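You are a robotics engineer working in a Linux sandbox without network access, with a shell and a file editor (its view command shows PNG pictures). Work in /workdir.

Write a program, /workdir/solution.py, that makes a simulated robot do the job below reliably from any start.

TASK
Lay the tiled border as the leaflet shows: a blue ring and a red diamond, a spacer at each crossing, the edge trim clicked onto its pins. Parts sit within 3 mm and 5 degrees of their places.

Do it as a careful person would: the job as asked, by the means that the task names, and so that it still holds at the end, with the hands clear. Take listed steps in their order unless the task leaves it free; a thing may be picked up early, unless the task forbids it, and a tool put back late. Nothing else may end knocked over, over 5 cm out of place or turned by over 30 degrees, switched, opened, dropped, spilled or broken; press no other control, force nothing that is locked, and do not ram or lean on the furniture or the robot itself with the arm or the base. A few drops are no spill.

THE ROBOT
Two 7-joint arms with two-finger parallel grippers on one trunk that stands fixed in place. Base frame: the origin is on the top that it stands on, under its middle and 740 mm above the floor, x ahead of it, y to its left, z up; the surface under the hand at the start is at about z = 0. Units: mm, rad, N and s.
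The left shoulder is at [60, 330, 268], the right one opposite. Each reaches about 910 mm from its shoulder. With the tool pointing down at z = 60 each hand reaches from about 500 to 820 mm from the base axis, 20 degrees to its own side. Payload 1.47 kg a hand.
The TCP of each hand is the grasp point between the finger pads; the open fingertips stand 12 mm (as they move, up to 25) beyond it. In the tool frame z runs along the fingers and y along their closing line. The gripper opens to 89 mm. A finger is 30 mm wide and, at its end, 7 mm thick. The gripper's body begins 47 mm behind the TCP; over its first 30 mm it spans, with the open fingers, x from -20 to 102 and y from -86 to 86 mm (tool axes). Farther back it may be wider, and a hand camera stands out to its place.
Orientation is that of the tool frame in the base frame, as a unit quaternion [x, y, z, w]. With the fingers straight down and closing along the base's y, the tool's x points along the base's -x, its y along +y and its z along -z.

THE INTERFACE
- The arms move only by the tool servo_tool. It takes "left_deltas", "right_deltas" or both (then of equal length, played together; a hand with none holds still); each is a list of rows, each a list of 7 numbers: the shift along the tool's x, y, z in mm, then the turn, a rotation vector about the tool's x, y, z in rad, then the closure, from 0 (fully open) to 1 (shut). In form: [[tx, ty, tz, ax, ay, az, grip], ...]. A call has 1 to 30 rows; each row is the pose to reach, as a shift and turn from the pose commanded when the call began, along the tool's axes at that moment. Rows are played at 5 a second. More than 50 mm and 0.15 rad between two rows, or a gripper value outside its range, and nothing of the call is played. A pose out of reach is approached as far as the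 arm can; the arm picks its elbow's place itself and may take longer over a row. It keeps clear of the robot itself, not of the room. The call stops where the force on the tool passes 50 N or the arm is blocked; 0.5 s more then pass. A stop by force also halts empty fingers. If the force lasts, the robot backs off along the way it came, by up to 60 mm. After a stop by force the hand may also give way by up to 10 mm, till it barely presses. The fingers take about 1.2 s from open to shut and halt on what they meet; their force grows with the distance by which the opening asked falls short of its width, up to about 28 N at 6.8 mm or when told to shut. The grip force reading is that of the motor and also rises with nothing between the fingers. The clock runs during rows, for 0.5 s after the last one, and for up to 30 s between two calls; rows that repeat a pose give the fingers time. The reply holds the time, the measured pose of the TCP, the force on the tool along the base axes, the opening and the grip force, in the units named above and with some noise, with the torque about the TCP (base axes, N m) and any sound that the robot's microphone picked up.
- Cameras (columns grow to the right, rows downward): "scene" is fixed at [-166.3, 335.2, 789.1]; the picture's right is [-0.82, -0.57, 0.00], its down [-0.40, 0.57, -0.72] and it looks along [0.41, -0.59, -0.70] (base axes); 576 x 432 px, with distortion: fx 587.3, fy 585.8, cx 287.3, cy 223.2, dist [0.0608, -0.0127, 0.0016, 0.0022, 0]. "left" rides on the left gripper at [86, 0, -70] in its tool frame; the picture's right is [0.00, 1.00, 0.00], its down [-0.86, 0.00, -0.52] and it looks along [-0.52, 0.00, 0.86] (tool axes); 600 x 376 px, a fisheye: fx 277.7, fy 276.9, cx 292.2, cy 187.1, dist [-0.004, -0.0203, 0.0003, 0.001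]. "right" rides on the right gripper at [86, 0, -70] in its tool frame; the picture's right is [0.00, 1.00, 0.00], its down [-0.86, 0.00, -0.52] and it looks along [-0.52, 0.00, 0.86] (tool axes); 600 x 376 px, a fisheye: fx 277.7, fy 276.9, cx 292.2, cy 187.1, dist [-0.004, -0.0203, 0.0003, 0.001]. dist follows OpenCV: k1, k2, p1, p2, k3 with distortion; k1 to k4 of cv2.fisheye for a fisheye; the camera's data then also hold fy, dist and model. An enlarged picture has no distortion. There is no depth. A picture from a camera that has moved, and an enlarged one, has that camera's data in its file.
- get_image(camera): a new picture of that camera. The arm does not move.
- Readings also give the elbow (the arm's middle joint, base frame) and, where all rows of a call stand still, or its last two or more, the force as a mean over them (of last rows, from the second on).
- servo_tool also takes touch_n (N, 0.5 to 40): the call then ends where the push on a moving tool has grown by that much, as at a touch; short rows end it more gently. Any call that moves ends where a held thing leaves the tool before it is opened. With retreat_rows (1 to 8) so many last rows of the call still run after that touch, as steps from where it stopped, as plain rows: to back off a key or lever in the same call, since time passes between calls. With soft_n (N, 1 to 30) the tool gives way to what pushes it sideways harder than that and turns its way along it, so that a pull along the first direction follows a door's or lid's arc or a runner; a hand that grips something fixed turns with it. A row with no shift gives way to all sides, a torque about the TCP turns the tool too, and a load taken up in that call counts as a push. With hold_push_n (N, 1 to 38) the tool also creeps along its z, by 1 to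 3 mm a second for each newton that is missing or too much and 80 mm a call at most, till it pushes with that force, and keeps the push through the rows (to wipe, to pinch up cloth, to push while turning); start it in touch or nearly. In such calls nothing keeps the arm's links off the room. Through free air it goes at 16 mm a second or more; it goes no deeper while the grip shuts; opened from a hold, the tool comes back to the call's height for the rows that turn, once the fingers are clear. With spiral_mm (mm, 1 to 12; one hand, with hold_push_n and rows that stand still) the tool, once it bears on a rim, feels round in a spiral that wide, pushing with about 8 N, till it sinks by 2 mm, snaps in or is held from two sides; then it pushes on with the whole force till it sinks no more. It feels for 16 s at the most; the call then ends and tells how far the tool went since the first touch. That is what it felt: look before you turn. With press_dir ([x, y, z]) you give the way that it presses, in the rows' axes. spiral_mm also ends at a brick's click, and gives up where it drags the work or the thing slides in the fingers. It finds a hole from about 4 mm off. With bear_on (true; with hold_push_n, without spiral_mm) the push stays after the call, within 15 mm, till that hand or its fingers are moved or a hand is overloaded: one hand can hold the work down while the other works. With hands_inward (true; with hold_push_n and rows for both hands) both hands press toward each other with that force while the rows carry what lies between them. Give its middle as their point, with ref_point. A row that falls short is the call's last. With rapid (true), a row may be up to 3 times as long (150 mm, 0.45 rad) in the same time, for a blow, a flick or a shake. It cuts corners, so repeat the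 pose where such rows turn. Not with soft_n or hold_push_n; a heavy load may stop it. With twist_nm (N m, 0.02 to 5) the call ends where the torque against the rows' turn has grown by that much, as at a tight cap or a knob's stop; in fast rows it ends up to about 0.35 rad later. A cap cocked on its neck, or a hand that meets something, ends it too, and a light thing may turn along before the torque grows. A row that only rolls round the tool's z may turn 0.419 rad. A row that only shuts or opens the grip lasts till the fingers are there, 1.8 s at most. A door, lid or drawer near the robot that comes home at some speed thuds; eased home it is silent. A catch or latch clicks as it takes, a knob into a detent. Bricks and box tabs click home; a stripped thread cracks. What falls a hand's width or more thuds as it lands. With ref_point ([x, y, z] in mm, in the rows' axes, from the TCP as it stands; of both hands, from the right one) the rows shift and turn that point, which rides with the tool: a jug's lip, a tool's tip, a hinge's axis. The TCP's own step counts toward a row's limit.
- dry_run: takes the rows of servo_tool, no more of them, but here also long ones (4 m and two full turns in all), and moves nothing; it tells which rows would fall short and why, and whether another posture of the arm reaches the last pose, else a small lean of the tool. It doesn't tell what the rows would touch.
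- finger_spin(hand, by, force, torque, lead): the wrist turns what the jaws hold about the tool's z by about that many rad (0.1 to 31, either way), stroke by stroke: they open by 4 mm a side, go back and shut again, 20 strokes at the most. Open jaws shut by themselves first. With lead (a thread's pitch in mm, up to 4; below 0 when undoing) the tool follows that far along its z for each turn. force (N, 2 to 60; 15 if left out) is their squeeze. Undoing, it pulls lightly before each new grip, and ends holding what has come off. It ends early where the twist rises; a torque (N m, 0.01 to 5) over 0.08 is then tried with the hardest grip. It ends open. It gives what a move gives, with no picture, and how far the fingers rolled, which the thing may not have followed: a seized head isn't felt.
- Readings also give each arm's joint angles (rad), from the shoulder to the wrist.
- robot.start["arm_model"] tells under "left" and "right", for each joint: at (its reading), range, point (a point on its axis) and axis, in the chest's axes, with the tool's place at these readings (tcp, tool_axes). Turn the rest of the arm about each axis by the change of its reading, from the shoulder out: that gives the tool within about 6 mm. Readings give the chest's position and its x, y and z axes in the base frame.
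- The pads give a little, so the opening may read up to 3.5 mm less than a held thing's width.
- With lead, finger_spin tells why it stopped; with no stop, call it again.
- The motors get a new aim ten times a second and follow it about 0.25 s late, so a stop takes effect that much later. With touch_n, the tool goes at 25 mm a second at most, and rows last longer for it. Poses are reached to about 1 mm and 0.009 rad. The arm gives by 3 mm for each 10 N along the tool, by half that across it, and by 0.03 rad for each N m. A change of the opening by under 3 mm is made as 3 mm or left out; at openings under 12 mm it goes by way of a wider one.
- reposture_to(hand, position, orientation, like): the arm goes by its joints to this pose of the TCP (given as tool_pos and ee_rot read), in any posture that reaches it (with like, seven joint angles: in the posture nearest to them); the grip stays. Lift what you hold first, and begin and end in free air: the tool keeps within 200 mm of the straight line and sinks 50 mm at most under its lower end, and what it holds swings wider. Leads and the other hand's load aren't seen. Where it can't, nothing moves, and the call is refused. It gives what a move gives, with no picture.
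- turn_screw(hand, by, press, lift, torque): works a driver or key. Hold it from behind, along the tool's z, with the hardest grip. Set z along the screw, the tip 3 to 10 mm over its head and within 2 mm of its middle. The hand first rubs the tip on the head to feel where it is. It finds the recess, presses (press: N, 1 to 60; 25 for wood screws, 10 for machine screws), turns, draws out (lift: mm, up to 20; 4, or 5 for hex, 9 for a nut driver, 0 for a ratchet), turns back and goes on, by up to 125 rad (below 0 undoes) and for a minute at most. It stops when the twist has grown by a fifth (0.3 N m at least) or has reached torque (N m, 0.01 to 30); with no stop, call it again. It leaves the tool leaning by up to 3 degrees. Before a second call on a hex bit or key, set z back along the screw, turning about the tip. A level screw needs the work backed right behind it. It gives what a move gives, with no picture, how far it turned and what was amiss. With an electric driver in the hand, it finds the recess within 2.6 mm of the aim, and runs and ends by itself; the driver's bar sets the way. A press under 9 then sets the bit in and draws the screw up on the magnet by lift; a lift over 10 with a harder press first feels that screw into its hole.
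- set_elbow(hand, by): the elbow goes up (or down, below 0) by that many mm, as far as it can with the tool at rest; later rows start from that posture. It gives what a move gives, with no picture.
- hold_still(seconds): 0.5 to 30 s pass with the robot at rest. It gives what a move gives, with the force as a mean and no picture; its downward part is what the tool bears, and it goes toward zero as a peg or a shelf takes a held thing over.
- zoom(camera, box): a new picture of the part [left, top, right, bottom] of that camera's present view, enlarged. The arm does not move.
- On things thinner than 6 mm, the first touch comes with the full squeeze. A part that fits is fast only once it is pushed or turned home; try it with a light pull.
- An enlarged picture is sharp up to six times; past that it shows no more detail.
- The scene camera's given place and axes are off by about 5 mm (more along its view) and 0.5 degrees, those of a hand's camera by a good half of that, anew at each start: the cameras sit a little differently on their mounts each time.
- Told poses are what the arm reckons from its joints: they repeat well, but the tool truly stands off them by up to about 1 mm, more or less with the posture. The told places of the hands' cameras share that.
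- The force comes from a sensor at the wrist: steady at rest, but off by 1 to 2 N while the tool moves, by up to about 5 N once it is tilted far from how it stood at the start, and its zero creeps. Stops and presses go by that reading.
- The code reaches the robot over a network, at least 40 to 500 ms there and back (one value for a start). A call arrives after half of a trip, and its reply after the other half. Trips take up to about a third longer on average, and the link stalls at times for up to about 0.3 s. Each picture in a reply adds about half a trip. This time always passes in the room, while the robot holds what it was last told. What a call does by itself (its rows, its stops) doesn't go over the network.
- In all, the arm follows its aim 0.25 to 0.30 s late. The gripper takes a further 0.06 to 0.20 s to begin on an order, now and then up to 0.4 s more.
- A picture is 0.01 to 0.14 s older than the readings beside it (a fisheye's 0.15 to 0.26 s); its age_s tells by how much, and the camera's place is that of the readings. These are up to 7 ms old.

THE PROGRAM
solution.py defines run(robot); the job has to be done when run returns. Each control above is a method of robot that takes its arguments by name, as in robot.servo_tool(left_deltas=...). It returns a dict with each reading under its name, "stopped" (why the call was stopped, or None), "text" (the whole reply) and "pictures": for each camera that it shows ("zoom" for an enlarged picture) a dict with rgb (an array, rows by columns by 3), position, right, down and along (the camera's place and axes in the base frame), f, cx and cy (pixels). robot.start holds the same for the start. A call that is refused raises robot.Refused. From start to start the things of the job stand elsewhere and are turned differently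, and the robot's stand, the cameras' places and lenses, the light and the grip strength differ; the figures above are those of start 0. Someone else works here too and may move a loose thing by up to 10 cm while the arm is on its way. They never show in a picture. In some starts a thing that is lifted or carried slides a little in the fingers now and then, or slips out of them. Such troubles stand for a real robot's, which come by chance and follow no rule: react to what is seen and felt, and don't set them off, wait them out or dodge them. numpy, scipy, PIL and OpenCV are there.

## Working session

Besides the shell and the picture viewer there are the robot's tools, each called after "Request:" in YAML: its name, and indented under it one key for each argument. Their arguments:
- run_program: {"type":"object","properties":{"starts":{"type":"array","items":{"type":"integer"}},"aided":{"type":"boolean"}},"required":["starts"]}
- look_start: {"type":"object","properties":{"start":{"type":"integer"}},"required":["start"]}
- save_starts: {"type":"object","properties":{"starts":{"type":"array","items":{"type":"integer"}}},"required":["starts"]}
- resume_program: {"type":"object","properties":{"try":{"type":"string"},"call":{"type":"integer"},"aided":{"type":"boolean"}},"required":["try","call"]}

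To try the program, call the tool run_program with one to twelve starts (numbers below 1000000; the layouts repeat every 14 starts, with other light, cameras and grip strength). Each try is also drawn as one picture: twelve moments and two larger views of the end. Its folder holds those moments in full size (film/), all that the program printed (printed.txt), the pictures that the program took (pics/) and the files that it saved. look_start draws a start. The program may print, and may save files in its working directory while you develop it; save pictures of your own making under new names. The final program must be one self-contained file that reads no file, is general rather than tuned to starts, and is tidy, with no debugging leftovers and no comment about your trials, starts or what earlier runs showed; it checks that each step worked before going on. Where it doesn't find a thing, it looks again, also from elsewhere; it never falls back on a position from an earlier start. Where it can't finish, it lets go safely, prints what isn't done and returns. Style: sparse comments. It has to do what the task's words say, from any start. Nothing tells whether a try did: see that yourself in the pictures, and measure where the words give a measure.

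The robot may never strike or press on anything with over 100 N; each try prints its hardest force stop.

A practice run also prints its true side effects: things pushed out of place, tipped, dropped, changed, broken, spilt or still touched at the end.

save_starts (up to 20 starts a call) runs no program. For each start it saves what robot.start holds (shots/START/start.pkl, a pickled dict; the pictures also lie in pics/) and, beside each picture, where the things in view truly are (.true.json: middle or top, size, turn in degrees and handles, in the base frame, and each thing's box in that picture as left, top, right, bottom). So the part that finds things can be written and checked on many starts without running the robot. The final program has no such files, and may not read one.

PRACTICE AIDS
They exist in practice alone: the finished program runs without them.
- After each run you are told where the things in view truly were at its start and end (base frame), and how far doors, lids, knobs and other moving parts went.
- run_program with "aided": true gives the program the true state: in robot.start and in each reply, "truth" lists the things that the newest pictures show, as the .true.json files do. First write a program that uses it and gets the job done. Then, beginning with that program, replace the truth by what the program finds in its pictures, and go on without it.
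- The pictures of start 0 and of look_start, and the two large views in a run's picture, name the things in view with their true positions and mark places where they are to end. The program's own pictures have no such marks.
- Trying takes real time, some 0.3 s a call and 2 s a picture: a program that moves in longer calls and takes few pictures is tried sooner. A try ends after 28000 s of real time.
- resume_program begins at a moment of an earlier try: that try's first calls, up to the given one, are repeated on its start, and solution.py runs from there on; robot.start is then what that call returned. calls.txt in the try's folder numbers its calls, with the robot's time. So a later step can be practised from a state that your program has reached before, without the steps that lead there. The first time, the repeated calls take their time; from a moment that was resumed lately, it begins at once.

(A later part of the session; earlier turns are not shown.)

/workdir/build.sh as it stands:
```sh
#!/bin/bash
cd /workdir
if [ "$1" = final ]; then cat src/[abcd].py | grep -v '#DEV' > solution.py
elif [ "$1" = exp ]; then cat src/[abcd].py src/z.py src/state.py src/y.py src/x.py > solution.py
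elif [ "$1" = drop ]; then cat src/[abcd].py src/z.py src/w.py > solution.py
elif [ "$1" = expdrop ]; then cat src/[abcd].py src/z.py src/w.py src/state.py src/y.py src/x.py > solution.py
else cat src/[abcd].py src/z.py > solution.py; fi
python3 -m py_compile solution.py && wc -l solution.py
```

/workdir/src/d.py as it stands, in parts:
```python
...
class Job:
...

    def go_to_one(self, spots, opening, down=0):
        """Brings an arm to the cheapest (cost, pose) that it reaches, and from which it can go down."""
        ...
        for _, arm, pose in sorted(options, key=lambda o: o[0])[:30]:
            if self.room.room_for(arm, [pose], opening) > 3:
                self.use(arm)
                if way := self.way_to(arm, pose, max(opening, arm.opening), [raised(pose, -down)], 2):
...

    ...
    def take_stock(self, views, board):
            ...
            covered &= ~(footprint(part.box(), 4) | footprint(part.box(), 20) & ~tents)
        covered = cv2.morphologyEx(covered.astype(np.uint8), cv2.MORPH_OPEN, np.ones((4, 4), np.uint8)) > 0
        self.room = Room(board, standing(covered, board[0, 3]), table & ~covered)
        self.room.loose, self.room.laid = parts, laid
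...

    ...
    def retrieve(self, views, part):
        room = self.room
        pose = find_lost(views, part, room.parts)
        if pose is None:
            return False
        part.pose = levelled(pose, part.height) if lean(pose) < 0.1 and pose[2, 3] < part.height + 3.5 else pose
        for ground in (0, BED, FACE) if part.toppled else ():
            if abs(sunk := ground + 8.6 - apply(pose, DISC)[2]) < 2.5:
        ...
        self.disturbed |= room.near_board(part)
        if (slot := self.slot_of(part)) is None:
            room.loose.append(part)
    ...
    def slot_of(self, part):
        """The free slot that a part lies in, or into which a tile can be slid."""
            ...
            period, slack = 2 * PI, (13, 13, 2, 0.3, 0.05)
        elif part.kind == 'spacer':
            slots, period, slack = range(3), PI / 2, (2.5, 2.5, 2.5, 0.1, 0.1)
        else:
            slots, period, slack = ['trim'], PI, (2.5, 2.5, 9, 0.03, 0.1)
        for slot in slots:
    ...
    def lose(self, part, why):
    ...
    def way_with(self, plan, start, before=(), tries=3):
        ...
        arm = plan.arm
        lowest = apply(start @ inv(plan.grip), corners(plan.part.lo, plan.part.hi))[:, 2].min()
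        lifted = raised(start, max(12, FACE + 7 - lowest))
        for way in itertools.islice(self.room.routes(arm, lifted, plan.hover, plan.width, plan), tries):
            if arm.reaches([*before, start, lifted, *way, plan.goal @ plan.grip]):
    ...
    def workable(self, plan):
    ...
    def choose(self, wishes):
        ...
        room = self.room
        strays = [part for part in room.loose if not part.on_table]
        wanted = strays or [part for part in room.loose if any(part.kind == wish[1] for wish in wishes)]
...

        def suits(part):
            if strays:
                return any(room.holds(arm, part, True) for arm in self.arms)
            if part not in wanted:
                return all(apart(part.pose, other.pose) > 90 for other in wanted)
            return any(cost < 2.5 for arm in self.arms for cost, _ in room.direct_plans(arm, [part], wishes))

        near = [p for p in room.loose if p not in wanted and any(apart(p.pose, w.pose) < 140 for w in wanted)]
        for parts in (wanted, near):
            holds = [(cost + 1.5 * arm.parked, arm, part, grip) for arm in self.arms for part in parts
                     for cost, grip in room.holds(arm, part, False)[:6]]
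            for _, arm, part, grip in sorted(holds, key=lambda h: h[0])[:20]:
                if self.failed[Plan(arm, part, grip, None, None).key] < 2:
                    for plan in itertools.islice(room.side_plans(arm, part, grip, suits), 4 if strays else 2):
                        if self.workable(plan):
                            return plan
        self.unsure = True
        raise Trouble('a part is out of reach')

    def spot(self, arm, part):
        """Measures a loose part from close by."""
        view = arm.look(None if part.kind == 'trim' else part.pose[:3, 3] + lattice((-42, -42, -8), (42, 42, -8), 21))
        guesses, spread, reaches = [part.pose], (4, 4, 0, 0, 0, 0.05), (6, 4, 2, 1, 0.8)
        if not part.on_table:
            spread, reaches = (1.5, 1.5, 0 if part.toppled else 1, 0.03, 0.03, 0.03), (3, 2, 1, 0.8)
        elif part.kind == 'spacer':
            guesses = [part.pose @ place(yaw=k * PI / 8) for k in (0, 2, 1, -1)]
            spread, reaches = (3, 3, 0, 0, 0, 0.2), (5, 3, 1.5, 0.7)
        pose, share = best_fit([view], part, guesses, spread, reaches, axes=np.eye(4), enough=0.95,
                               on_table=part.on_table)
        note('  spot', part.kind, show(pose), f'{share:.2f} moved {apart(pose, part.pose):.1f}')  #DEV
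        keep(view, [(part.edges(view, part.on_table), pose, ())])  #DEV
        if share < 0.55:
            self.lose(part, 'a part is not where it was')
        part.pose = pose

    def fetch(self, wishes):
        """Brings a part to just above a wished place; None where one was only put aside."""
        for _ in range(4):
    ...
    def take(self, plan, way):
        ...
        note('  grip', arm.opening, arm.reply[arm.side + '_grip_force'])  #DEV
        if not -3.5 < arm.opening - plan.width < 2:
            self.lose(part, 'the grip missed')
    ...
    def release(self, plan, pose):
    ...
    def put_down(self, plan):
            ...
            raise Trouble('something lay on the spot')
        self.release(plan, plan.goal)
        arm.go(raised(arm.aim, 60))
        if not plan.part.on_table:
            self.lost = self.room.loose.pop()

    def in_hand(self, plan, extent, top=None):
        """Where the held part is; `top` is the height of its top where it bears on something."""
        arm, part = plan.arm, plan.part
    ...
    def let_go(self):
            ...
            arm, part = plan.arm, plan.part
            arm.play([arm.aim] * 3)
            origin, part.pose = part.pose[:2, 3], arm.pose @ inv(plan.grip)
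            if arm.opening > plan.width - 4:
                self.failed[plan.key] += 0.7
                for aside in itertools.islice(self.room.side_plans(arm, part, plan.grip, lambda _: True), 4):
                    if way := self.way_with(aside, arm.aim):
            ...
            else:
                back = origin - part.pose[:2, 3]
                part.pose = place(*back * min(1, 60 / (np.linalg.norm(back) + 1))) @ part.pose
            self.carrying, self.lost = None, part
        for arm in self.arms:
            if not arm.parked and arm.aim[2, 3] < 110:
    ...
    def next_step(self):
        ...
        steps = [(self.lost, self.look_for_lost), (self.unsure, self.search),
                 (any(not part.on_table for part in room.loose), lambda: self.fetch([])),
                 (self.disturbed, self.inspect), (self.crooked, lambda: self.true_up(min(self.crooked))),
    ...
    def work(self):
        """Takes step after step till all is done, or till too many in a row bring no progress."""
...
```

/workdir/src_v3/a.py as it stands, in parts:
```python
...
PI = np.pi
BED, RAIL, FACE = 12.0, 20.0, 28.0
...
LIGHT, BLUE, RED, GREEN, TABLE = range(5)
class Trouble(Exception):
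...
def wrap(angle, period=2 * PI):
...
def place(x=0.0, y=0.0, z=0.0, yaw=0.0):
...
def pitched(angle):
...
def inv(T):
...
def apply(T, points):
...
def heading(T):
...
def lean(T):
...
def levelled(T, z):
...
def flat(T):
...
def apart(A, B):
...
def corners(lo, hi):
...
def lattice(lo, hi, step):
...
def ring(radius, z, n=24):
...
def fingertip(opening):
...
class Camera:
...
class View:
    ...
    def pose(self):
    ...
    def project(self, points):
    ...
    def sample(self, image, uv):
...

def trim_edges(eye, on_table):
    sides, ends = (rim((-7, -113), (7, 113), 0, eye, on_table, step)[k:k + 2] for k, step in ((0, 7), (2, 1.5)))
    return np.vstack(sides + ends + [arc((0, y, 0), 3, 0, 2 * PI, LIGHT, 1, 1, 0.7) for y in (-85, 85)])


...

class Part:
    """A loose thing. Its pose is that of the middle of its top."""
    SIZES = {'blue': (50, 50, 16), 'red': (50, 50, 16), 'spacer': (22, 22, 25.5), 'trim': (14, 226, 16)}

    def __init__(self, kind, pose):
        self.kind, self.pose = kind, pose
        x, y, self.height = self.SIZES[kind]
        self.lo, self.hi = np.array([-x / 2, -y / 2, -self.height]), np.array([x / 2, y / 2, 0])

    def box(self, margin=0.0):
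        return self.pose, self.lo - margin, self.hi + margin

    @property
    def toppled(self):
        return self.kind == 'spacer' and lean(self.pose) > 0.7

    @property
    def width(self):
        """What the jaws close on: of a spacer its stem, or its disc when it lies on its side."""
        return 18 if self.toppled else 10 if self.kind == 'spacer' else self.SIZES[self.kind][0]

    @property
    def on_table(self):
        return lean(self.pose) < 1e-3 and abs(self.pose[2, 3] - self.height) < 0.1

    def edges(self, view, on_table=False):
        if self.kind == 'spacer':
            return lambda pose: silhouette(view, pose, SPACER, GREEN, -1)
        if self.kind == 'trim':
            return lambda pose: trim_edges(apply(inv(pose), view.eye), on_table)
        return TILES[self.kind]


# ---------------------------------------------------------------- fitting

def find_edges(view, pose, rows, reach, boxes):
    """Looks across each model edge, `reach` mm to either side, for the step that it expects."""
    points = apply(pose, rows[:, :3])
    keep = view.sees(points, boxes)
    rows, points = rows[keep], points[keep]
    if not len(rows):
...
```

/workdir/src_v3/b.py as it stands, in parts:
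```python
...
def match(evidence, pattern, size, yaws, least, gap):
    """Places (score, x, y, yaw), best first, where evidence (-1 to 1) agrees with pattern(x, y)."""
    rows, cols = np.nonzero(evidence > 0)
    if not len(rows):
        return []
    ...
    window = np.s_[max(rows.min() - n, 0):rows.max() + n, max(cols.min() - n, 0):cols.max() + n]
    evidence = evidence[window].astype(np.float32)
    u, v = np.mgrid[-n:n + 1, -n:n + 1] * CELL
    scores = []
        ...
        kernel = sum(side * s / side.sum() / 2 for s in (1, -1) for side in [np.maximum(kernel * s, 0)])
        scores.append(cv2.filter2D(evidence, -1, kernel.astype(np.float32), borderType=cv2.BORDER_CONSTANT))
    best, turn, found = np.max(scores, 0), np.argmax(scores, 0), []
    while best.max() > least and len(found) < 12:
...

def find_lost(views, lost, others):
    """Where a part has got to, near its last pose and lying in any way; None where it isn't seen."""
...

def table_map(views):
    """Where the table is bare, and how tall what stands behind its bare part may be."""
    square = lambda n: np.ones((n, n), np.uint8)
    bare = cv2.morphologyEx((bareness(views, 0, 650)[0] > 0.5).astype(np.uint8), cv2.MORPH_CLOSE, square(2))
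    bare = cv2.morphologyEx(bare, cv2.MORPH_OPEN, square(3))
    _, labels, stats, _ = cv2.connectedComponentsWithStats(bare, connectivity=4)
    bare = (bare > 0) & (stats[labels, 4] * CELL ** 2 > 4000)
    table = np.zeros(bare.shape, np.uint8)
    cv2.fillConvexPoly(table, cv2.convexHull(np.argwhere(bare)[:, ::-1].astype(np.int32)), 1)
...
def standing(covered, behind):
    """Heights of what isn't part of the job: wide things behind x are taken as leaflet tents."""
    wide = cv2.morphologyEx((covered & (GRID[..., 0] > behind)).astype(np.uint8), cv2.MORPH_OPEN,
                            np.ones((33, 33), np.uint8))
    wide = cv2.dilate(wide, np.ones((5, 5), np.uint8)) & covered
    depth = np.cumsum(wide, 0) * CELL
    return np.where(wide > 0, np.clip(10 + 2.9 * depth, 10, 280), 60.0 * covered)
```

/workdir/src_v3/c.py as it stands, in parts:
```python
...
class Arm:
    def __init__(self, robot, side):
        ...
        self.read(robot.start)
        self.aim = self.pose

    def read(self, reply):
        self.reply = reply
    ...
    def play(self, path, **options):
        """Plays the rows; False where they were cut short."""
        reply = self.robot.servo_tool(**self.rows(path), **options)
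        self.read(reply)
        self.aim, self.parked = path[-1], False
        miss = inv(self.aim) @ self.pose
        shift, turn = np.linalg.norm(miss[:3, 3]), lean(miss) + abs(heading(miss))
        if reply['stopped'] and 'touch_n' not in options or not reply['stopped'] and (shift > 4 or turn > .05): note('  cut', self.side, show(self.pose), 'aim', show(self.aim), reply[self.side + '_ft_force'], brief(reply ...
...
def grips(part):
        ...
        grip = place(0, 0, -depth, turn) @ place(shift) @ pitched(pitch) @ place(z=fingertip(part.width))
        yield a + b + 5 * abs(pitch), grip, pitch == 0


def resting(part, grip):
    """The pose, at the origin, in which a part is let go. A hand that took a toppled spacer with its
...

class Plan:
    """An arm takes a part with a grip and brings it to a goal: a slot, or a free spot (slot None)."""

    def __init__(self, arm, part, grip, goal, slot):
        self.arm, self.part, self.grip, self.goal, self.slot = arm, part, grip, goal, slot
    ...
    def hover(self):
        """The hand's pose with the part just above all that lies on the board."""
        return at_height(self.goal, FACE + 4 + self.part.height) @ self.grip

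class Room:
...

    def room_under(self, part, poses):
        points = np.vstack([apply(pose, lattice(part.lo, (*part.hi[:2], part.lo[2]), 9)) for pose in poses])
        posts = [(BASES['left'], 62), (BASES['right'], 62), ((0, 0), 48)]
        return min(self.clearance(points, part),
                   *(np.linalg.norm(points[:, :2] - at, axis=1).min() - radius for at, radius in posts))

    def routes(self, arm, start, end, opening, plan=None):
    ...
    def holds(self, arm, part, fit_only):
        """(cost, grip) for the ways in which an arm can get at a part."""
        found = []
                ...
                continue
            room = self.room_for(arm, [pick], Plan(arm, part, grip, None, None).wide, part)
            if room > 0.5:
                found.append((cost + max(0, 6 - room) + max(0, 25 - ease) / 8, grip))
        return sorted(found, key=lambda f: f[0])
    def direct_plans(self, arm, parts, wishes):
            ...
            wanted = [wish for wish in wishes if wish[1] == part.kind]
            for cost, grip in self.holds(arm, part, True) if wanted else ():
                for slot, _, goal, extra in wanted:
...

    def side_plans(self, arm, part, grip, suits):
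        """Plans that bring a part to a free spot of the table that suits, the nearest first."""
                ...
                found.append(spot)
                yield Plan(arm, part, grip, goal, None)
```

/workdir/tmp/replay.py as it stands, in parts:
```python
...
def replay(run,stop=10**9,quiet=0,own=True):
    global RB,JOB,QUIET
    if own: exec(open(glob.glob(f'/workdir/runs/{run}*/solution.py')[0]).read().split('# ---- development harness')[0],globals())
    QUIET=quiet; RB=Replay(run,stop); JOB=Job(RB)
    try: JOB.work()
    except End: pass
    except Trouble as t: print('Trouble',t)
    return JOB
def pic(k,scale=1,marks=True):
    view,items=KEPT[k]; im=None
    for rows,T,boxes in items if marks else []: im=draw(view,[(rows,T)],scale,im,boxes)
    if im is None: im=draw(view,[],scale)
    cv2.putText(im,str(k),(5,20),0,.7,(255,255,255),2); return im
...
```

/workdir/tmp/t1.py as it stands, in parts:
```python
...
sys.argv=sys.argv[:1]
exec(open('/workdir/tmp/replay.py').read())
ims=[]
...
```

View /workdir/tmp/g1.png

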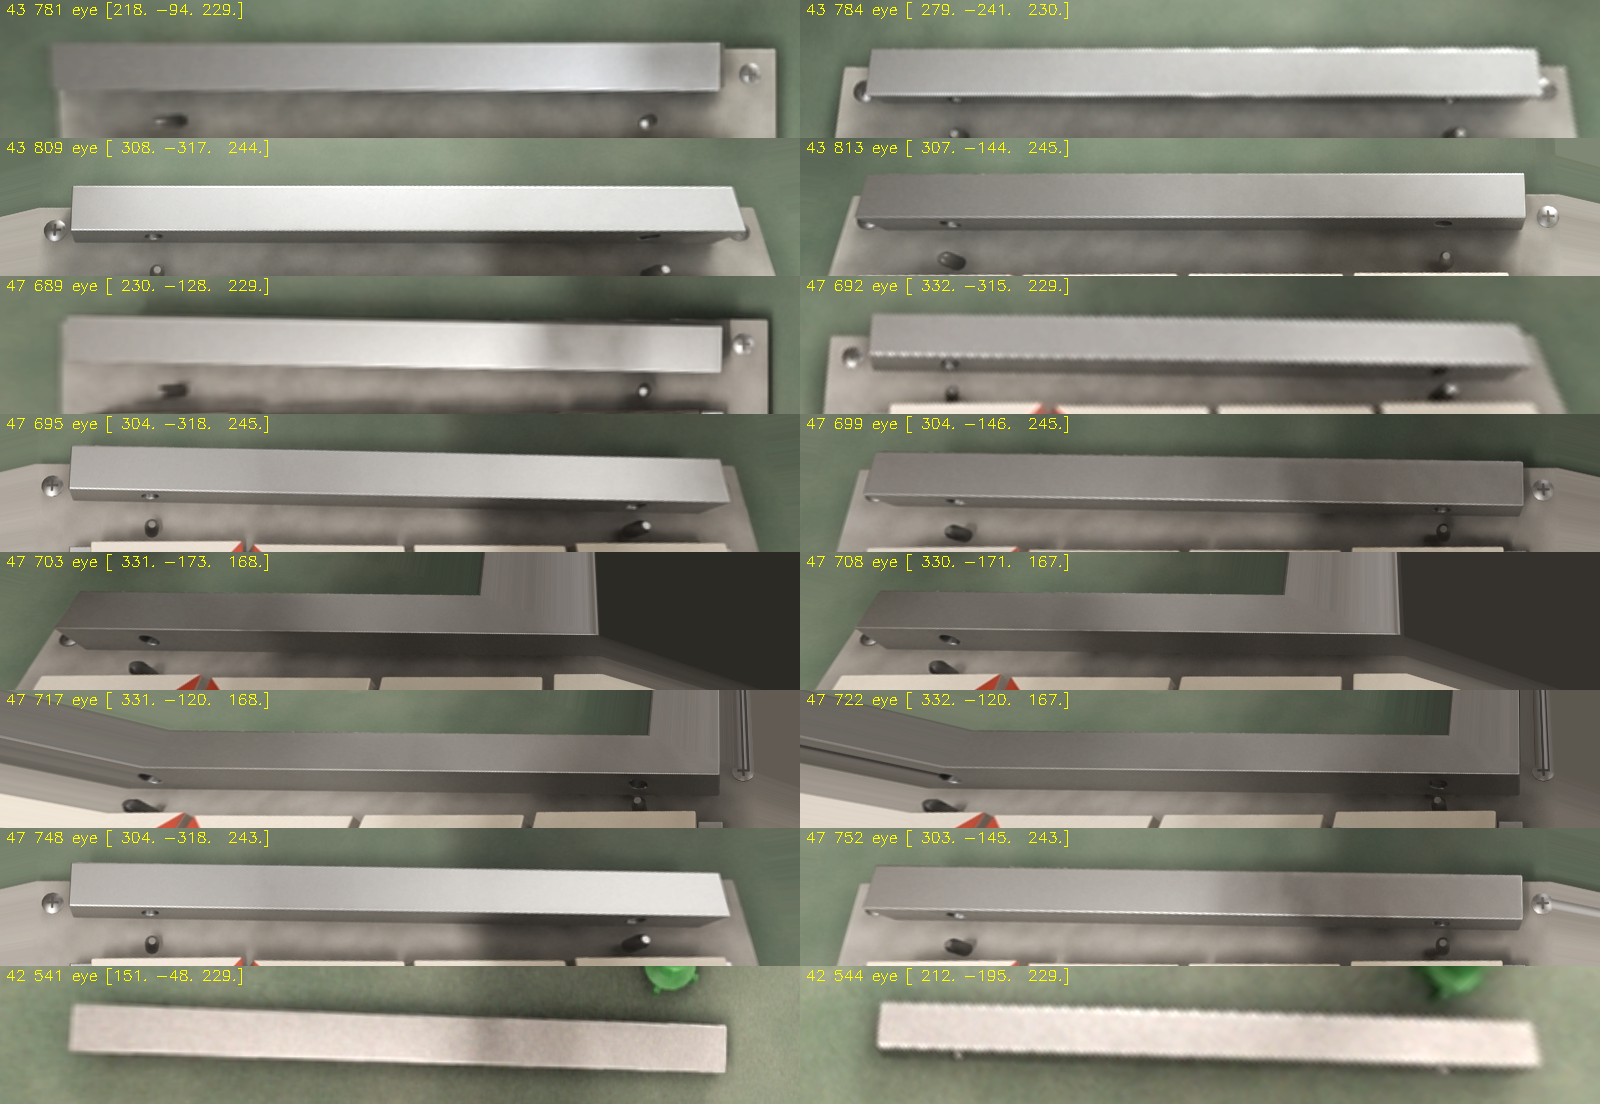

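```bash
cd /workdir; python3 - <<'EOF'
p='/workdir/tmp/replay.py'; s=open(p).read()
s=s.replace("""    QUIET=quiet; RB=Replay(run,stop); JOB=Job(RB)
""","""    QUIET=quiet; RB=Replay(run,stop); JOB=Job(RB)
    inj={int(l.split()[0]) for l in open(glob.glob(f'/workdir/runs/{run}*/log.txt')[0]) if 'INJECT' in l}
    play=Arm.play
    def faulty(self,path,**o):
        if RB.k+1 in inj:
            play(self,path); self.aim=self.pose; b=getattr(self,'behind',None); self.ask(0); play(self,[self.aim]*3); self.behind=b; return False
        return play(self,path,**o)
    Arm.play=faulty
""").replace("    try: JOB.work()\n    except End: pass","    try:\n        import io,contextlib as cl\n        with cl.redirect_stdout(io.StringIO() if quiet>10**8 else sys.stdout): JOB.work()\n    except End: pass")
open(p,'w').write(s)
EOF
cat > tmp/t2.py <<'EOF'
import sys
sys.argv=sys.argv[:1]
exec(open('/workdir/tmp/replay.py').read())
job=replay('020_start46',333,10**9)
room=job.room
print([ (p.kind,show(p.pose)) for p in room.loose])
part=[p for p in room.loose if p.kind=='red'][0]
for arm in job.arms:
    print(arm.side,[(round(c,1),show(part.pose@g)) for c,g in room.holds(arm,part,False)][:5])
h=np.zeros(GRID.shape[:2])
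for z,d in zip(STOREYS,room.distance): h[d==0]=z+40
im=np.dstack([h*.8,room.bare*90,h*.8]).astype(np.uint8)
for p in room.parts: im[footprint(p.box(),0)]=(0,0,255)
cv2.imwrite('tmp/g1.png',cv2.resize(im[::-1,::-1],None,fx=1.6,fy=1.6))
EOF
python3 tmp/t2.py
```

```text
[('red', '[578.47 -59.64 16.00 y-92.98 l0.0]'), ('spacer', '[156.67 -5.57 25.50 y0.00 l0.0]'), ('spacer', '[184.30 -104.07 25.50 y0.00 l0.0]'), ('spacer', '[261.55 -117.61 25.50 y0.00 l0.0]'), ('trim', '[177.91 -248.22 16.00 y9.40 l0.0]')]
right []
left []
```

View /workdir/tmp/g1.png

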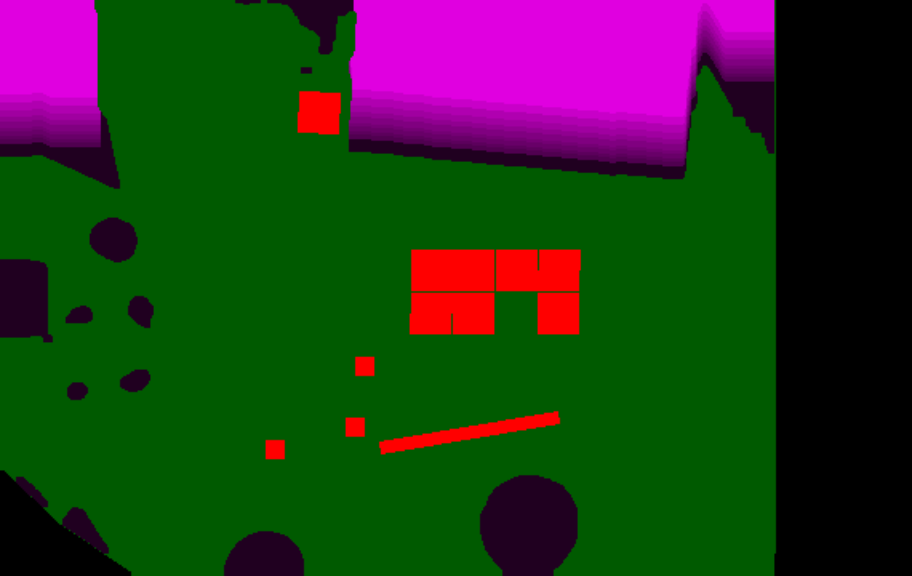

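```bash
cd /workdir; cat > tmp/edit1.py <<'EOF'
def sub(path, *pairs):
    s=open(path).read()
    for a,b in pairs:
        assert s.count(a)==1,(path,a,s.count(a))
        s=s.replace(a,b)
    open(path,'w').write(s)
EOF
python3 - <<'EOF'
exec(open('/workdir/tmp/edit1.py').read())
s=open('src/a.py').read()
i=s.index('class Part:'); j=s.index('# ---------------------------------------------------------------- fitting')
s=s[:i]+'''class Part:
    """A loose thing. Its pose is that of the middle of its top. A tile or the trim may have its 'side' or
    'back' up instead: the pose is then that face's, and from a side the top lies toward x."""
    SIZES = {'blue': (50, 50, 16), 'red': (50, 50, 16), 'spacer': (22, 22, 25.5), 'trim': (14, 226, 16)}

    def __init__(self, kind, pose, up='top'):
        self.kind = kind
        self.lay(pose, up)

    def lay(self, pose, up):
        self.pose, self.up = pose, up
        x, y, self.height = self.SIZES[self.kind][::-1 if up == 'side' else 1]
        self.lo, self.hi = np.array([-x / 2, -y / 2, -self.height]), np.array([x / 2, y / 2, 0])

    def box(self, margin=0.0):
        return self.pose, self.lo - margin, self.hi + margin

    def gap(self, other):
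        """How far the other's middle is from this part's outline."""
        return np.linalg.norm(np.maximum(abs(apply(inv(self.pose), other.middle)) - self.hi, 0)[:2])

    @property
    def middle(self):
        return apply(self.pose, (0, 0, -self.height / 2))

    @property
    def toppled(self):
        return self.kind == 'spacer' and lean(self.pose) > 0.7

    @property
    def width(self):
        """What the jaws close on: of a spacer its stem, or its disc when it lies on its side."""
        if self.kind == 'spacer':
            return 18 if self.toppled else 10
        return 50 if self.kind in TILES else 2 * self.hi[0]

    @property
    def ready(self):
        """Whether it stands on the table the right way up."""
        return self.up == 'top' and lean(self.pose) < 1e-3 and abs(self.pose[2, 3] - self.height) < 0.1

    def edges(self, view, on_table=False):
        if self.kind == 'spacer':
            return lambda pose: silhouette(view, pose, SPACER, GREEN, -1)
        if self.kind == 'trim':
            return lambda pose: trim_edges(self.hi[0], apply(inv(pose), view.eye), on_table)
        if self.up != 'top':
            return lambda pose: np.vstack(rim(self.lo[:2], self.hi[:2], 0, apply(inv(pose), view.eye), False, 1.5))
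        return TILES[self.kind]


'''+s[j:]
open('src/a.py','w').write(s)
sub('src/a.py',
('''def trim_edges(eye, on_table):
    sides, ends = (rim((-7, -113), (7, 113), 0, eye, on_table, step)[k:k + 2] for k, step in ((0, 7), (2, 1.5)))
    return np.vstack(sides + ends + [arc((0, y, 0), 3, 0, 2 * PI, LIGHT, 1, 1, 0.7) for y in (-85, 85)])
''','''def trim_edges(half, eye, on_table):
    """Its top is the narrower face and has the holes."""
    sides, ends = (rim((-half, -113), (half, 113), 0, eye, on_table, step)[k:k + 2] for k, step in ((0, 7), (2, 1.5)))
    return np.vstack(sides + ends + [arc((0, y, 0), 3, 0, 2 * PI, LIGHT, 1, 1, 0.7) for y in (-85, 85) if half == 7])
'''))
sub('src/b.py',
('''    """Places (score, x, y, yaw), best first, where evidence (-1 to 1) agrees with pattern(x, y)."""
    rows, cols = np.nonzero(evidence > 0)''','''    """Places (score, x, y, yaw), best first, where evidence (-1 to 1) agrees with pattern(x, y).
    Complex evidence tells of edges, with twice their direction as its angle."""
    rows, cols = np.nonzero(evidence.real > 0)'''),
('''    evidence = evidence[window].astype(np.float32)
''',''),
('''        scores.append(cv2.filter2D(evidence, -1, kernel.astype(np.float32), borderType=cv2.BORDER_CONSTANT))
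''','''        field = np.real(evidence[window] * np.exp(-2j * yaw * np.iscomplexobj(evidence))).astype(np.float32)
        scores.append(cv2.filter2D(field, -1, kernel.astype(np.float32), borderType=cv2.BORDER_CONSTANT))
'''))
s=open('src/b.py').read()
i=s.index('def find_lost'); j=s.index('def table_map')
s=s[:i]+'''def outline_guesses(views, part, allowed):
    """Poses at which a view shows edges all round the part's upper face."""
    def pattern(x, y):
        u, v = abs(x) - part.hi[0], abs(y) - part.hi[1]
        return np.maximum(1 - abs(u) / 2.5, 0) * (v < -1) - np.maximum(1 - abs(v) / slack, 0) * (u < -1)

    guesses, trim = [], part.kind == 'trim'
    slack, yaws = (4, np.arange(-90, 90, 1.5)) if trim else (2.5, np.arange(0, 90 + 90 * (part.up == 'side'), 5))
    for view, z in itertools.product(views, part.height + np.array([0, 6, BED, FACE - 4])):
        light = np.log(view.sample(cv2.blur(view.layers[LIGHT], (2, 2)), view.project(level(z))) + 10)
        slope = cv2.Sobel(light, -1, 0, 1) + 1j * cv2.Sobel(light, -1, 1, 0)
        seen = allowed.copy()
        seen[allowed] = view.sees(level(z)[allowed])
        evidence = seen * slope ** 2 / (abs(slope) ** 2 + 0.1)
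        guesses += [(score, place(x, y, z, yaw))
                    for score, x, y, yaw in match(evidence, pattern, part.hi[1] + 12, np.radians(yaws), 0.3, 8)[:5]]
    return [pose for _, pose in sorted(guesses, key=lambda g: -g[0])]


def guesses_for(views, lost, others):
    """Ways in which a lost part may lie, the likelier first: (which face is up, poses)."""
    kind = lost.kind
    allowed = np.linalg.norm(GRID - lost.pose[:2, 3], axis=-1) < (260 if kind == 'trim' else 160)
    if kind == 'spacer':
        for other in others:
            allowed &= ~footprint(other.box(), 2) | (other.kind != kind)
        yield 'top', spacer_guesses(views, allowed)
    elif kind == 'trim':
        yield 'top', trim_guesses(views, allowed)[:16] + [trim.pose for trim in find_trim(views, allowed)]
    else:
        yield 'top', tile_guesses(views, kind, allowed)
    if lost.up != 'top':
        yield lost.up, [lost.pose]
    for up in {'spacer': (), 'trim': ('side',)}.get(kind, ('back', 'side')):
        yield up, outline_guesses(views, Part(kind, lost.pose, up), allowed)


def find_lost(views, lost, others):
    """The part as it now lies near its last pose, in whatever way; None where it isn't seen."""
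    kin = [other for other in others if other.kind == lost.kind or other.kind in TILES and lost.kind in TILES]

    def new(pose):
        return all(np.linalg.norm(pose[:3, 3] - other.pose[:3, 3]) > 13 for other in kin)

    def plain(part):
        colours = views[0].colours(apply(part.pose, lattice(part.lo * (0.8, 0.8, 0), part.hi * 0.8, 5))[None])
        return (colours['blue'] + colours['red'] + colours['table']).mean() < 0.25

    best, most = None, 0.6
    for up, guesses in guesses_for(views, lost, others):
        for guess in list(filter(new, guesses))[:48]:
            part = Part(lost.kind, guess, up)
            part.pose, share = fit(views, part, guess, (4, 4, 4, 0.2, 0.2, 0.2), (7, 5, 3, 2, 1, 0.8),
                                   on_table=guess[2, 3] < 17)
            share -= 0.1 * (up != 'top' or lost.kind == 'trim')
            if share > most and new(part.pose) and (up == 'top' or plain(part)):
                best, most = part, share
            if most > 0.88:
                break
        note('  lost', lost.kind, up, len(guesses), best and show(best.pose), round(most, 2))  #DEV
        if most > 0.75:
            break
    for view in views: keep(view, [(best.edges(view, True), best.pose, ())] if best else [])  #DEV
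    return best


'''+s[j:]
open('src/b.py','w').write(s)

sub('src/c.py',
('''        self.aim = self.pose

    def read''','''        self.aim = self.wake = self.pose

    def read'''),
('''        self.read(reply)
        self.aim, self.parked = path[-1], False
''','''        self.read(reply)
        reached = int(np.argmin([apart(pose, self.pose) for pose in path]))
        self.wake, self.aim, self.parked = ([self.aim] * 2 + path)[reached], path[-1], False
'''),
('''        """Plays the rows; False where they were cut short."""''','''        """Plays the rows; False where they were cut short. The wake is the pose two rows before their end."""'''),
('''    if part.kind == 'spacer':
        turns, shifts = [(k * PI / 8''','''    if part.kind in TILES and part.up == 'side':
        for turn, pitch in itertools.product((PI, 0), (0, 0.3, -0.3)):
            yield 8 * (not turn) + 5 * abs(pitch), place(0, 0, -14, turn) @ pitched(pitch) @ place(z=fingertip(50)), turn > 0
        return
    if part.kind == 'spacer':
        turns, shifts = [(k * PI / 8'''),
('''        yield a + b + 5 * abs(pitch), grip, pitch == 0
''','''        fits = pitch < -0.3 if part.up == 'back' else pitch == 0
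        yield a + b + 5 * abs(pitch) + 8 * (part.up != 'top' and not fits), grip, fits
'''))
s=open('src/c.py').read()
i=s.index('def resting'); j=s.index('class Plan:')
s=s[:i]+'''def resting(part, grip, fits):
    """The pose, about the origin, in which a part is let go: tipped toward upright where it lies
    wrongly and the grip fits for that."""
    pick, pose = part.pose @ grip, place(z=part.height, yaw=heading(part.pose))
    if part.toppled:
        pose = place(yaw=heading(pick)) @ pitched(1.15 if fits else -np.arcsin(pick[2, 0])) @ inv(grip)
    elif part.up == 'top' or not fits:
        return pose
    elif part.up == 'back':
        pose = pose @ grip @ pitched(PI / 2) @ inv(grip)
    else:
        pose = pose @ pitched(-1.0)
    points = apply(grip, hand_points(part.width))
    if not part.toppled:
        points = np.vstack([points, corners(part.lo, part.hi)])
    x, y, _ = apply(pose, (0, 0, -part.height / 2))
    return place(-x, -y, 0.8 - apply(pose, points)[:, 2].min()) @ pose


def settled(part, pose):
    """The pose that a part takes when it is let go in this one, and which face is up then."""
    x, y, _ = apply(pose, (0, 0, -part.height / 2))
    if lean(pose) < 0.7 or part.up == 'side':
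        up = part.up if lean(pose) < 0.7 else 'top'
        return place(x, y, Part(part.kind, pose, up).height, heading(pose)), up
    if part.up == 'back':
        return place(x, y, 50, np.arctan2(*-pose[1::-1, 2])), 'side'
    return pose, 'top'


'''+s[j:]
i=s.index('    def side_plans')
s=s[:i]+'''    def side_plans(self, arm, part, grip, fits, suits):
        """Plans that bring a part to a free spot of the table that suits, the nearest first."""
        here, rest, found = flat(part.pose) * (1, 1, 0), resting(part, grip, fits), []
        spots = [np.array([x, y, turn]) for x, y in lattice((150, -560), (450, 60), 30)
                 for turn in (0, 0.4, -0.4, 0.9, -0.9, 1.57, -1.57, 2.3, -2.3, PI)]
        upright = Part(part.kind, rest)
        under = lattice(upright.lo - (12, 12, 0), (*upright.hi[:2] + 12, upright.lo[2]), 9)
        for spot in sorted(spots, key=lambda s: np.hypot(*(s - here)[:2]) + 40 * abs(s[2])):
            goal = place(*spot[:2], 0, spot[2]) @ rest
            pose = place(*spot[:2], upright.height, heading(goal))
            if any(np.linalg.norm((spot - other) * (1, 1, 60)) < 50 for other in found + [here] * int(part.ready)):
                continue
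            if part.kind == 'trim' and abs(wrap(heading(goal), PI)) > 1.2 or arm.ease(goal @ grip) < 10:
                continue
            points = apply(pose, under)
            if not self.bare[self.cells(points)].all() or self.room_at(points, part) < 4:
                continue
            if self.room_for(arm, [goal @ grip], part.width + 8, part) < 6:
                continue
            was = part.pose, part.up
            part.lay(*settled(part, goal))
            good = suits(part)
            part.lay(*was)
            if good:
                found.append(spot)
                yield Plan(arm, part, grip, goal, None)
'''
open('src/c.py','w').write(s)
sub('src/c.py',
('''    def room_under(self, part, poses):
        points = np.vstack([apply(pose, lattice(part.lo, (*part.hi[:2], part.lo[2]), 9)) for pose in poses])
        posts = [(BASES['left'], 62), (BASES['right'], 62), ((0, 0), 48)]
        return min(self.clearance(points, part),
                   *(np.linalg.norm(points[:, :2] - at, axis=1).min() - radius for at, radius in posts))
''','''    def room_at(self, points, without):
        posts = [(BASES['left'], 62), (BASES['right'], 62), ((0, 0), 48)]
        return min(self.clearance(points, without),
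                   *(np.linalg.norm(points[:, :2] - at, axis=1).min() - radius for at, radius in posts))

    def room_under(self, part, poses):
        points = np.vstack([lattice(part.lo, (*part.hi[:2], part.lo[2]), 9), corners(part.lo, part.hi)])
        return self.room_at(np.vstack([apply(pose, points) for pose in poses]), part)
'''),
('''        """(cost, grip) for the ways in which an arm can get at a part."""''','''        """(cost, grip, whether it fits) for the ways in which an arm can get at a part."""'''),
('''max(0, 25 - ease) / 8, grip))''','''max(0, 25 - ease) / 8, grip, fits))'''),
('''            for cost, grip in self.holds(arm, part, True)''','''            for cost, grip, _ in self.holds(arm, part, True)'''),
('''        return at_height(self.goal, FACE + 4 + self.part.height) @ self.grip''','''        return raised(self.goal, FACE + 4 - self.part.lowest(self.goal)) @ self.grip'''),
)
sub('src/a.py',('''    def gap(self, other):''','''    def lowest(self, pose):
        return apply(pose, corners(self.lo, self.hi))[:, 2].min()

    def gap(self, other):'''))

sub('src/d.py',
('''        covered = cv2.morphologyEx(covered.astype(np.uint8), cv2.MORPH_OPEN, np.ones((4, 4), np.uint8)) > 0
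''','''        covered = without_specks(covered, 4, 250)
'''),
('''        pose = find_lost(views, part, room.parts)
        if pose is None:
            return False
        part.pose = levelled(pose, part.height) if lean(pose) < 0.1 and pose[2, 3] < part.height + 3.5 else pose
''','''        last, part = part.pose, find_lost(views, part, room.parts)
        if part is None:
            return False
        pose = part.pose
        if part.kind == 'trim' and apply(inv(pose), last[:3, 3])[0] > 0:
            part.pose = pose = pose @ place(yaw=PI)
        if lean(pose) < 0.15 and pose[2, 3] < part.height + 3.5 - 15 * lean(pose):
            part.pose = levelled(pose, part.height)
'''),
('''        if (slot := self.slot_of(part)) is None:''','''        if part.up != 'top' or (slot := self.slot_of(part)) is None:'''),
('''(2.5, 2.5, 9, 0.03, 0.1)''','''(2.5, 2.5, 9, 0.03, 0.15)'''),
('''        lowest = apply(start @ inv(plan.grip), corners(plan.part.lo, plan.part.hi))[:, 2].min()
        lifted = raised(start, max(12, FACE + 7 - lowest))
''','''        lifted = raised(start, max(12, FACE + 7 - plan.part.lowest(start @ inv(plan.grip))))
'''),
('''        strays = [part for part in room.loose if not part.on_table]''','''        strays = [part for part in room.loose if not part.ready]'''),
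)
s=open('src/d.py').read()
i=s.index('        def suits(part):'); j=s.index('    def spot(self')
s=s[:i]+'''        def suits(part):
            if part not in wanted:
                return all(part.gap(other) > 65 for other in wanted)
            if strays:
                return any(room.holds(arm, part, True) for arm in self.arms)
            return any(cost < 2.5 for arm in self.arms for cost, _ in room.direct_plans(arm, [part], wishes))

        gaps = [(min(part.gap(other) for other in wanted), part) for part in room.loose if part not in wanted]
        for parts in [wanted] + [[part] for gap, part in sorted(gaps, key=lambda g: g[0]) if gap < 60]:
            holds = [(cost + 1.5 * arm.parked + 3 * self.failed[Plan(arm, part, grip).key], arm, part, grip, fits)
                     for arm in self.arms for part in parts for cost, grip, fits in room.holds(arm, part, False)[:10]]
            for _, arm, part, grip, fits in sorted(holds, key=lambda h: h[0])[:20]:
                if self.failed[Plan(arm, part, grip).key] < 2:
                    for plan in itertools.islice(room.side_plans(arm, part, grip, fits, suits), 4 if strays else 2):
                        if self.workable(plan):
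                            return plan
        self.failed['reach'] += 1
        if self.failed['reach'] % 2:
            self.unsure = True
            raise Trouble('a part is out of reach')
        return self.drag(wanted[0])

    def drag(self, part):
        """Draws a part that the jaws can't get round toward free space, with the fingertips on it."""
        points, (x, y, z) = apply(part.pose, lattice(part.lo, part.hi, 9)), part.middle
        points[:, 2] = z
        shift = max(ring(24, 0, 12), key=lambda s: sum(self.room.room_at(points + s * k, part) for k in (0.3, 0.6, 1)))
        z += (9 if part.toppled else part.height / 2) + fingertip(0) + 35
        spots = [place(x, y, z, k * PI / 4) @ pitched(pitch) for k in range(8) for pitch in (0, 0.25, -0.25)]
        spots = [(9 * lean(pose), place(*pose[:2, 2] * fingertip(0)) @ pose) for pose in spots]
        arm = self.go_to_one(spots, 0, 33, part)
        note('  drag', part.kind, show(part.pose), shift)  #DEV
        arm.lower(42, 3, 3)
        self.disturbed |= self.room.near_board(part)
        arm.move(raised(arm.aim, -0.7), place(*shift[:2], -0.7) @ arm.aim, step=3, touch_n=8)
        self.lose(part, 'a part had to be drawn clear')

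'''+s[j:]
open('src/d.py','w').write(s)
sub('src/d.py',
('''    def go_to_one(self, spots, opening, down=0):''','''    def go_to_one(self, spots, opening, down=0, onto=None):'''),
('''            if self.room.room_for(arm, [pose], opening) > 3:
''','''            if self.room.room_for(arm, [pose] + [raised(pose, -down)] * bool(onto), opening, onto) > (0 if onto else 3):
'''),
('''        if not part.on_table:
            spread, reaches = (1.5''','''        if not part.ready:
            spread, reaches = (1.5'''),
('''on_table=part.on_table)''','''on_table=part.ready)'''),
('''part.edges(view, part.on_table)''','''part.edges(view, part.ready)'''),
('''        if not -3.5 < arm.opening - plan.width < 2:''','''        if not -3.5 < arm.opening - plan.width < (5.5 if part.toppled else 2):'''),
('''        self.release(plan, plan.goal)
        arm.go(raised(arm.aim, 60))
        if not plan.part.on_table:
            self.lost = self.room.loose.pop()
''','''        self.release(plan, plan.goal)
        if lean(plan.goal) > 0.3:
            plan.part.lay(*settled(plan.part, plan.goal))
            self.lost = self.room.loose.pop()
            arm.go(place(*20 * arm.aim[:3, 2]) @ arm.aim, step=5)
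        arm.go(raised(arm.aim, 60))
'''),
('''            arm.play([arm.aim] * 3)
            origin, part.pose = part.pose[:2, 3], arm.pose @ inv(plan.grip)
            if arm.opening > plan.width - 4:
                self.failed[plan.key] += 0.7
                for aside in itertools.islice(self.room.side_plans(arm, part, plan.grip, lambda _: True), 4):''',
'''            part.pose = arm.wake @ inv(plan.grip)
            arm.play([arm.aim] * 3)
            if arm.opening > plan.width - 4:
                self.failed[plan.key] += 0.7
                part.pose = arm.pose @ inv(plan.grip)
                for aside in itertools.islice(self.room.side_plans(arm, part, plan.grip, False, lambda _: True), 4):'''),
('''            else:
                back = origin - part.pose[:2, 3]
                part.pose = place(*back * min(1, 60 / (np.linalg.norm(back) + 1))) @ part.pose
''',''),
('''any(not part.on_table for part in room.loose)''','''any(not part.ready for part in room.loose)'''),
)
sub('src/c.py',('def __init__(self, arm, part, grip, goal, slot):','def __init__(self, arm, part, grip, goal=None, slot=None):'),
('Plan(arm, part, grip, None, None).wide','Plan(arm, part, grip).wide'),('yield Plan(arm, part, grip, goal, None)','yield Plan(arm, part, grip, goal)'))
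sub('src/b.py',
('''def table_map(views):
    """Where the table is bare, and how tall what stands behind its bare part may be."""
    square = lambda n: np.ones((n, n), np.uint8)
    bare = cv2.morphologyEx((bareness(views, 0, 650)[0] > 0.5).astype(np.uint8), cv2.MORPH_CLOSE, square(2))
    bare = cv2.morphologyEx(bare, cv2.MORPH_OPEN, square(3))
    _, labels, stats, _ = cv2.connectedComponentsWithStats(bare, connectivity=4)
    bare = (bare > 0) & (stats[labels, 4] * CELL ** 2 > 4000)
''','''def square(n):
    return np.ones((n, n), np.uint8)


def without_specks(mask, cells, area):
    mask = cv2.morphologyEx(mask.astype(np.uint8), cv2.MORPH_OPEN, square(cells))
    _, labels, stats, _ = cv2.connectedComponentsWithStats(mask, connectivity=4)
    return (mask > 0) & (stats[labels, 4] * CELL ** 2 > area)


def table_map(views):
    """Where the table is bare, and where it is at all."""
    bare = cv2.morphologyEx((bareness(views, 0, 650)[0] > 0.5).astype(np.uint8), cv2.MORPH_CLOSE, square(2))
    bare = without_specks(bare, 3, 4000)
'''),
('''    wide = cv2.morphologyEx((covered & (GRID[..., 0] > behind)).astype(np.uint8), cv2.MORPH_OPEN,
                            np.ones((33, 33), np.uint8))
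    wide = cv2.dilate(wide, np.ones((5, 5), np.uint8)) & covered
''','''    wide = cv2.morphologyEx((covered & (GRID[..., 0] > behind)).astype(np.uint8), cv2.MORPH_OPEN, square(33))
    wide = cv2.dilate(wide, square(5)) & covered
'''))
EOF
grep -n "on_table" src/*.py | grep -v "def \|on_table=" ; ./build.sh
cat > tmp/mkcases.py <<'EOF'
# collects every find_lost call of the given runs -> tmp/cases/RUN_K.pkl
import sys
args=sys.argv[1:]; sys.argv=sys.argv[:1]
exec(open('/workdir/tmp/replay.py').read())
os.makedirs('/workdir/tmp/cases',exist_ok=True)
for name in args:
    src=open(glob.glob(f'/workdir/runs/{name}*/solution.py')[0]).read().split('# ---- development harness')[0]
    exec(src,globals())
    _fl=find_lost
    def find_lost(views,lost,others):
        r=_fl(views,lost,others)
        V=[dict(pic=dict(v.lens,rgb=cv2.imencode('.png',v.rgb)[1]),hand=v.hand,opening=v.opening,cam=dict(v.camera.__dict__),shift=v.shift) for v in views]
        P=lambda p:(p.kind,p.pose,getattr(p,'up','top'))
        pickle.dump(dict(views=V,lost=P(lost),others=[P(p) for p in others],board=JOB.room.board,found=None if r is None else r if isinstance(r,np.ndarray) else r.pose),open(f'/workdir/tmp/cases/{name}_{RB.k:04d}.pkl','wb'))
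        return r
    replay(name,10**9,10**9,own=False); print(name,RB.k,len(RB.rec))
EOF
(for r in 020_start42 020_start44 020_start46 019_start37; do python3 tmp/mkcases.py $r; done > tmp/o1.txt 2>&1 &  for r in 020_start43 020_start45 020_start47 019_start39 019_start33; do python3 tmp/mkcases.py $r; done > tmp/o2.txt 2>&1; wait); cat tmp/o1.txt tmp/o2.txt; ls tmp/cases | wc -l
```

```text
src/a.py:227:        green = on_table and (eye[k] - end[k]) * sign < 0.05 * eye[2]
src/a.py:243:    sides, ends = (rim((-half, -113), (half, 113), 0, eye, on_table, step)[k:k + 2] for k, step in ((0, 7), (2, 1.5)))
src/a.py:322:            return lambda pose: trim_edges(self.hi[0], apply(inv(pose), view.eye), on_table)
src/a.py:402:    x, found = refine([(view, part.edges(view, on_table), boxes) for view in views],
1886 solution.py
020_start42 1077 1080
020_start44 734 739
020_start46 873 876
019_start37 529 532
020_start43 914 917
020_start45 640 643
020_start47 876 879
019_start39 540 543
019_start33 461 464
130
```

```bash
cd /workdir; cat > tmp/cases.py <<'EOF'
# cases.py [-v] [-p] pattern... : find_lost of the present source on saved cases
import sys,time
args=sys.argv[1:]; sys.argv=sys.argv[:1]
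exec(open('/workdir/tmp/replay.py').read())
class RB: k=0
verbose='-v' in args; show_pics='-p' in args; args=[a for a in args if a[0]!='-']
QUIET=0 if verbose else 1
def load(f):
    c=pickle.load(open(f,'rb')); views=[]
    for v in c['views']:
        cam=Camera(); cam.__dict__.update(v['cam'])
        view=View(dict(v['pic'],rgb=cv2.imdecode(v['pic']['rgb'],1)),v['hand'],v['opening'],cam); view.shift=v['shift']; views.append(view)
    return views,Part(*c['lost']),[Part(*p) for p in c['others']],c
def crop(view,part,centre,size=300):
    im=draw(view,[(part.edges(view,True),part.pose)] if part else [],3)
    half=(140 if (part and part.kind=='trim') else 45)
    uv=view.project(centre+ring(half,0,8))*3; lo=np.clip(uv.min(0),0,1700).astype(int); hi=np.maximum(uv.max(0).astype(int),lo+50)
    im=im[lo[1]:hi[1],lo[0]:hi[0]]
    if not im.size: return np.zeros((size,size,3),np.uint8)
    return cv2.resize(im,None,fx=size/max(im.shape),fy=size/max(im.shape),interpolation=cv2.INTER_AREA)
if args:
    ims=[]
    for f in sorted({f for a in args for f in glob.glob(f'/workdir/tmp/cases/*{a}*')}):
        views,lost,others,c=load(f); t=time.time()
        part=find_lost(views,lost,others); old=c['found']
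        same=part is not None and old is not None and np.linalg.norm(part.pose[:3,3]-old[:3,3])<2 and part.up=='top'
        if not same or verbose: print(f[-16:-4],lost.kind,'old',None if old is None else show(old),'new',part and (part.up,show(part.pose)),f'{time.time()-t:.1f}s')
        if show_pics:
            for v in views:
                im=crop(v,part,(part or lost).middle); cv2.putText(im,f[-11:-4],(3,12),0,.45,(255,255,255),1); ims.append(im)
    if ims: montage(ims,6)
EOF
(python3 tmp/cases.py start42 start44 start46 start37 > tmp/o1.txt 2>&1 & python3 tmp/cases.py start43 start45 start47 start39 start33 > tmp/o2.txt 2>&1; wait); cat tmp/o1.txt tmp/o2.txt
```

```text
start42_0544 trim old None new ('side', '[135.40 -115.49 14.71 y-1.86 l2.3]') 9.3s
start42_0573 spacer old None new None 4.7s
start42_0715 spacer old None new None 4.5s
start42_0873 trim old None new ('side', '[135.13 -115.31 13.22 y-1.83 l4.4]') 8.6s
start42_0919 trim old None new ('side', '[135.01 -115.82 13.93 y-1.75 l0.5]') 9.0s
start42_0965 trim old None new ('side', '[135.01 -115.56 13.67 y-1.77 l0.5]') 11.1s
start42_1009 trim old None new ('side', '[135.02 -115.62 13.56 y-1.76 l0.3]') 10.3s
start42_1056 trim old None new ('side', '[134.78 -115.45 13.54 y-1.89 l4.8]') 9.4s
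start43_0784 trim old None new ('side', '[227.16 -231.78 25.40 y0.08 l6.9]') 10.0s
start43_0813 trim old None new ('side', '[227.07 -231.99 25.64 y0.02 l1.1]') 6.9s
start43_0845 trim old None new ('side', '[227.25 -230.93 26.04 y0.28 l1.0]') 8.8s
start43_0876 trim old [237.28 -231.87 26.25 y0.01 l53.6] new ('side', '[233.49 -229.07 42.83 y0.32 l9.3]') 8.0s
start43_0907 trim old None new ('side', '[227.16 -230.86 26.00 y0.27 l1.0]') 8.4s
start45_0205 blue old None new ('back', '[342.83 -70.03 25.96 y70.10 l18.1]') 1.6s
start45_0234 blue old None new None 3.3s
start45_0486 blue old None new None 3.9s
start45_0516 blue old None new None 3.8s
start45_0547 blue old None new None 3.8s
start45_0577 blue old None new None 3.5s
start45_0608 blue old None new None 4.5s
start45_0640 blue old None new None 5.3s
start47_0692 trim old [242.99 -230.39 15.86 y1.45 l0.2] new ('side', '[228.25 -231.09 25.83 y-0.97 l3.9]') 11.9s
start47_0752 trim old None new ('side', '[228.32 -230.57 26.19 y-0.84 l0.8]') 9.3s
start47_0784 trim old None new ('side', '[230.08 -230.04 30.53 y-0.74 l3.3]') 7.8s
start47_0815 trim old None new ('side', '[229.82 -230.05 30.45 y-0.82 l3.3]') 6.4s
start47_0845 trim old None new ('side', '[230.01 -229.88 30.53 y-0.78 l3.1]') 7.0s
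start47_0876 trim old [239.79 -204.97 57.95 y-0.66 l2.6] new ('side', '[228.43 -230.49 26.55 y-0.77 l0.9]') 7.4s
```

```bash
cd /workdir; python3 tmp/cases.py -v -p 42_0489 42_0500 42_0573 42_0685 42_0771 45_0205
```

```text
  0   lost spacer top 48 [232.90 -83.63 53.93 y12.98 l19.6] 0.89
start42_0489 spacer old [232.90 -83.63 53.93 y12.98 l19.6] new ('top', '[232.90 -83.63 53.93 y12.98 l19.6]') 2.5s
  0   lost spacer top 16 [269.07 -237.77 26.48 y-94.90 l107.9] 0.64
start42_0500 spacer old [269.07 -237.77 26.48 y-94.90 l107.9] new ('top', '[269.07 -237.77 26.48 y-94.90 l107.9]') 2.2s
  0   lost spacer top 32 None 0.6
start42_0573 spacer old None new None 3.9s
  0   lost spacer top 32 [257.68 -222.86 25.14 y-159.25 l105.5] 0.61
start42_0685 spacer old [257.68 -222.86 25.14 y-159.25 l105.5] new ('top', '[257.68 -222.86 25.14 y-159.25 l105.5]') 3.9s
  0   lost spacer top 32 [265.39 -229.70 47.43 y4.90 l39.7] 0.66
start42_0771 spacer old [265.39 -229.70 47.43 y4.90 l39.7] new ('top', '[265.39 -229.70 47.43 y4.90 l39.7]') 3.9s
  0   lost blue top 16 None 0.6
  0   lost blue back 40 [342.83 -70.03 25.96 y70.10 l18.1] 0.9
start45_0205 blue old None new ('back', '[342.83 -70.03 25.96 y70.10 l18.1]') 1.4s
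```

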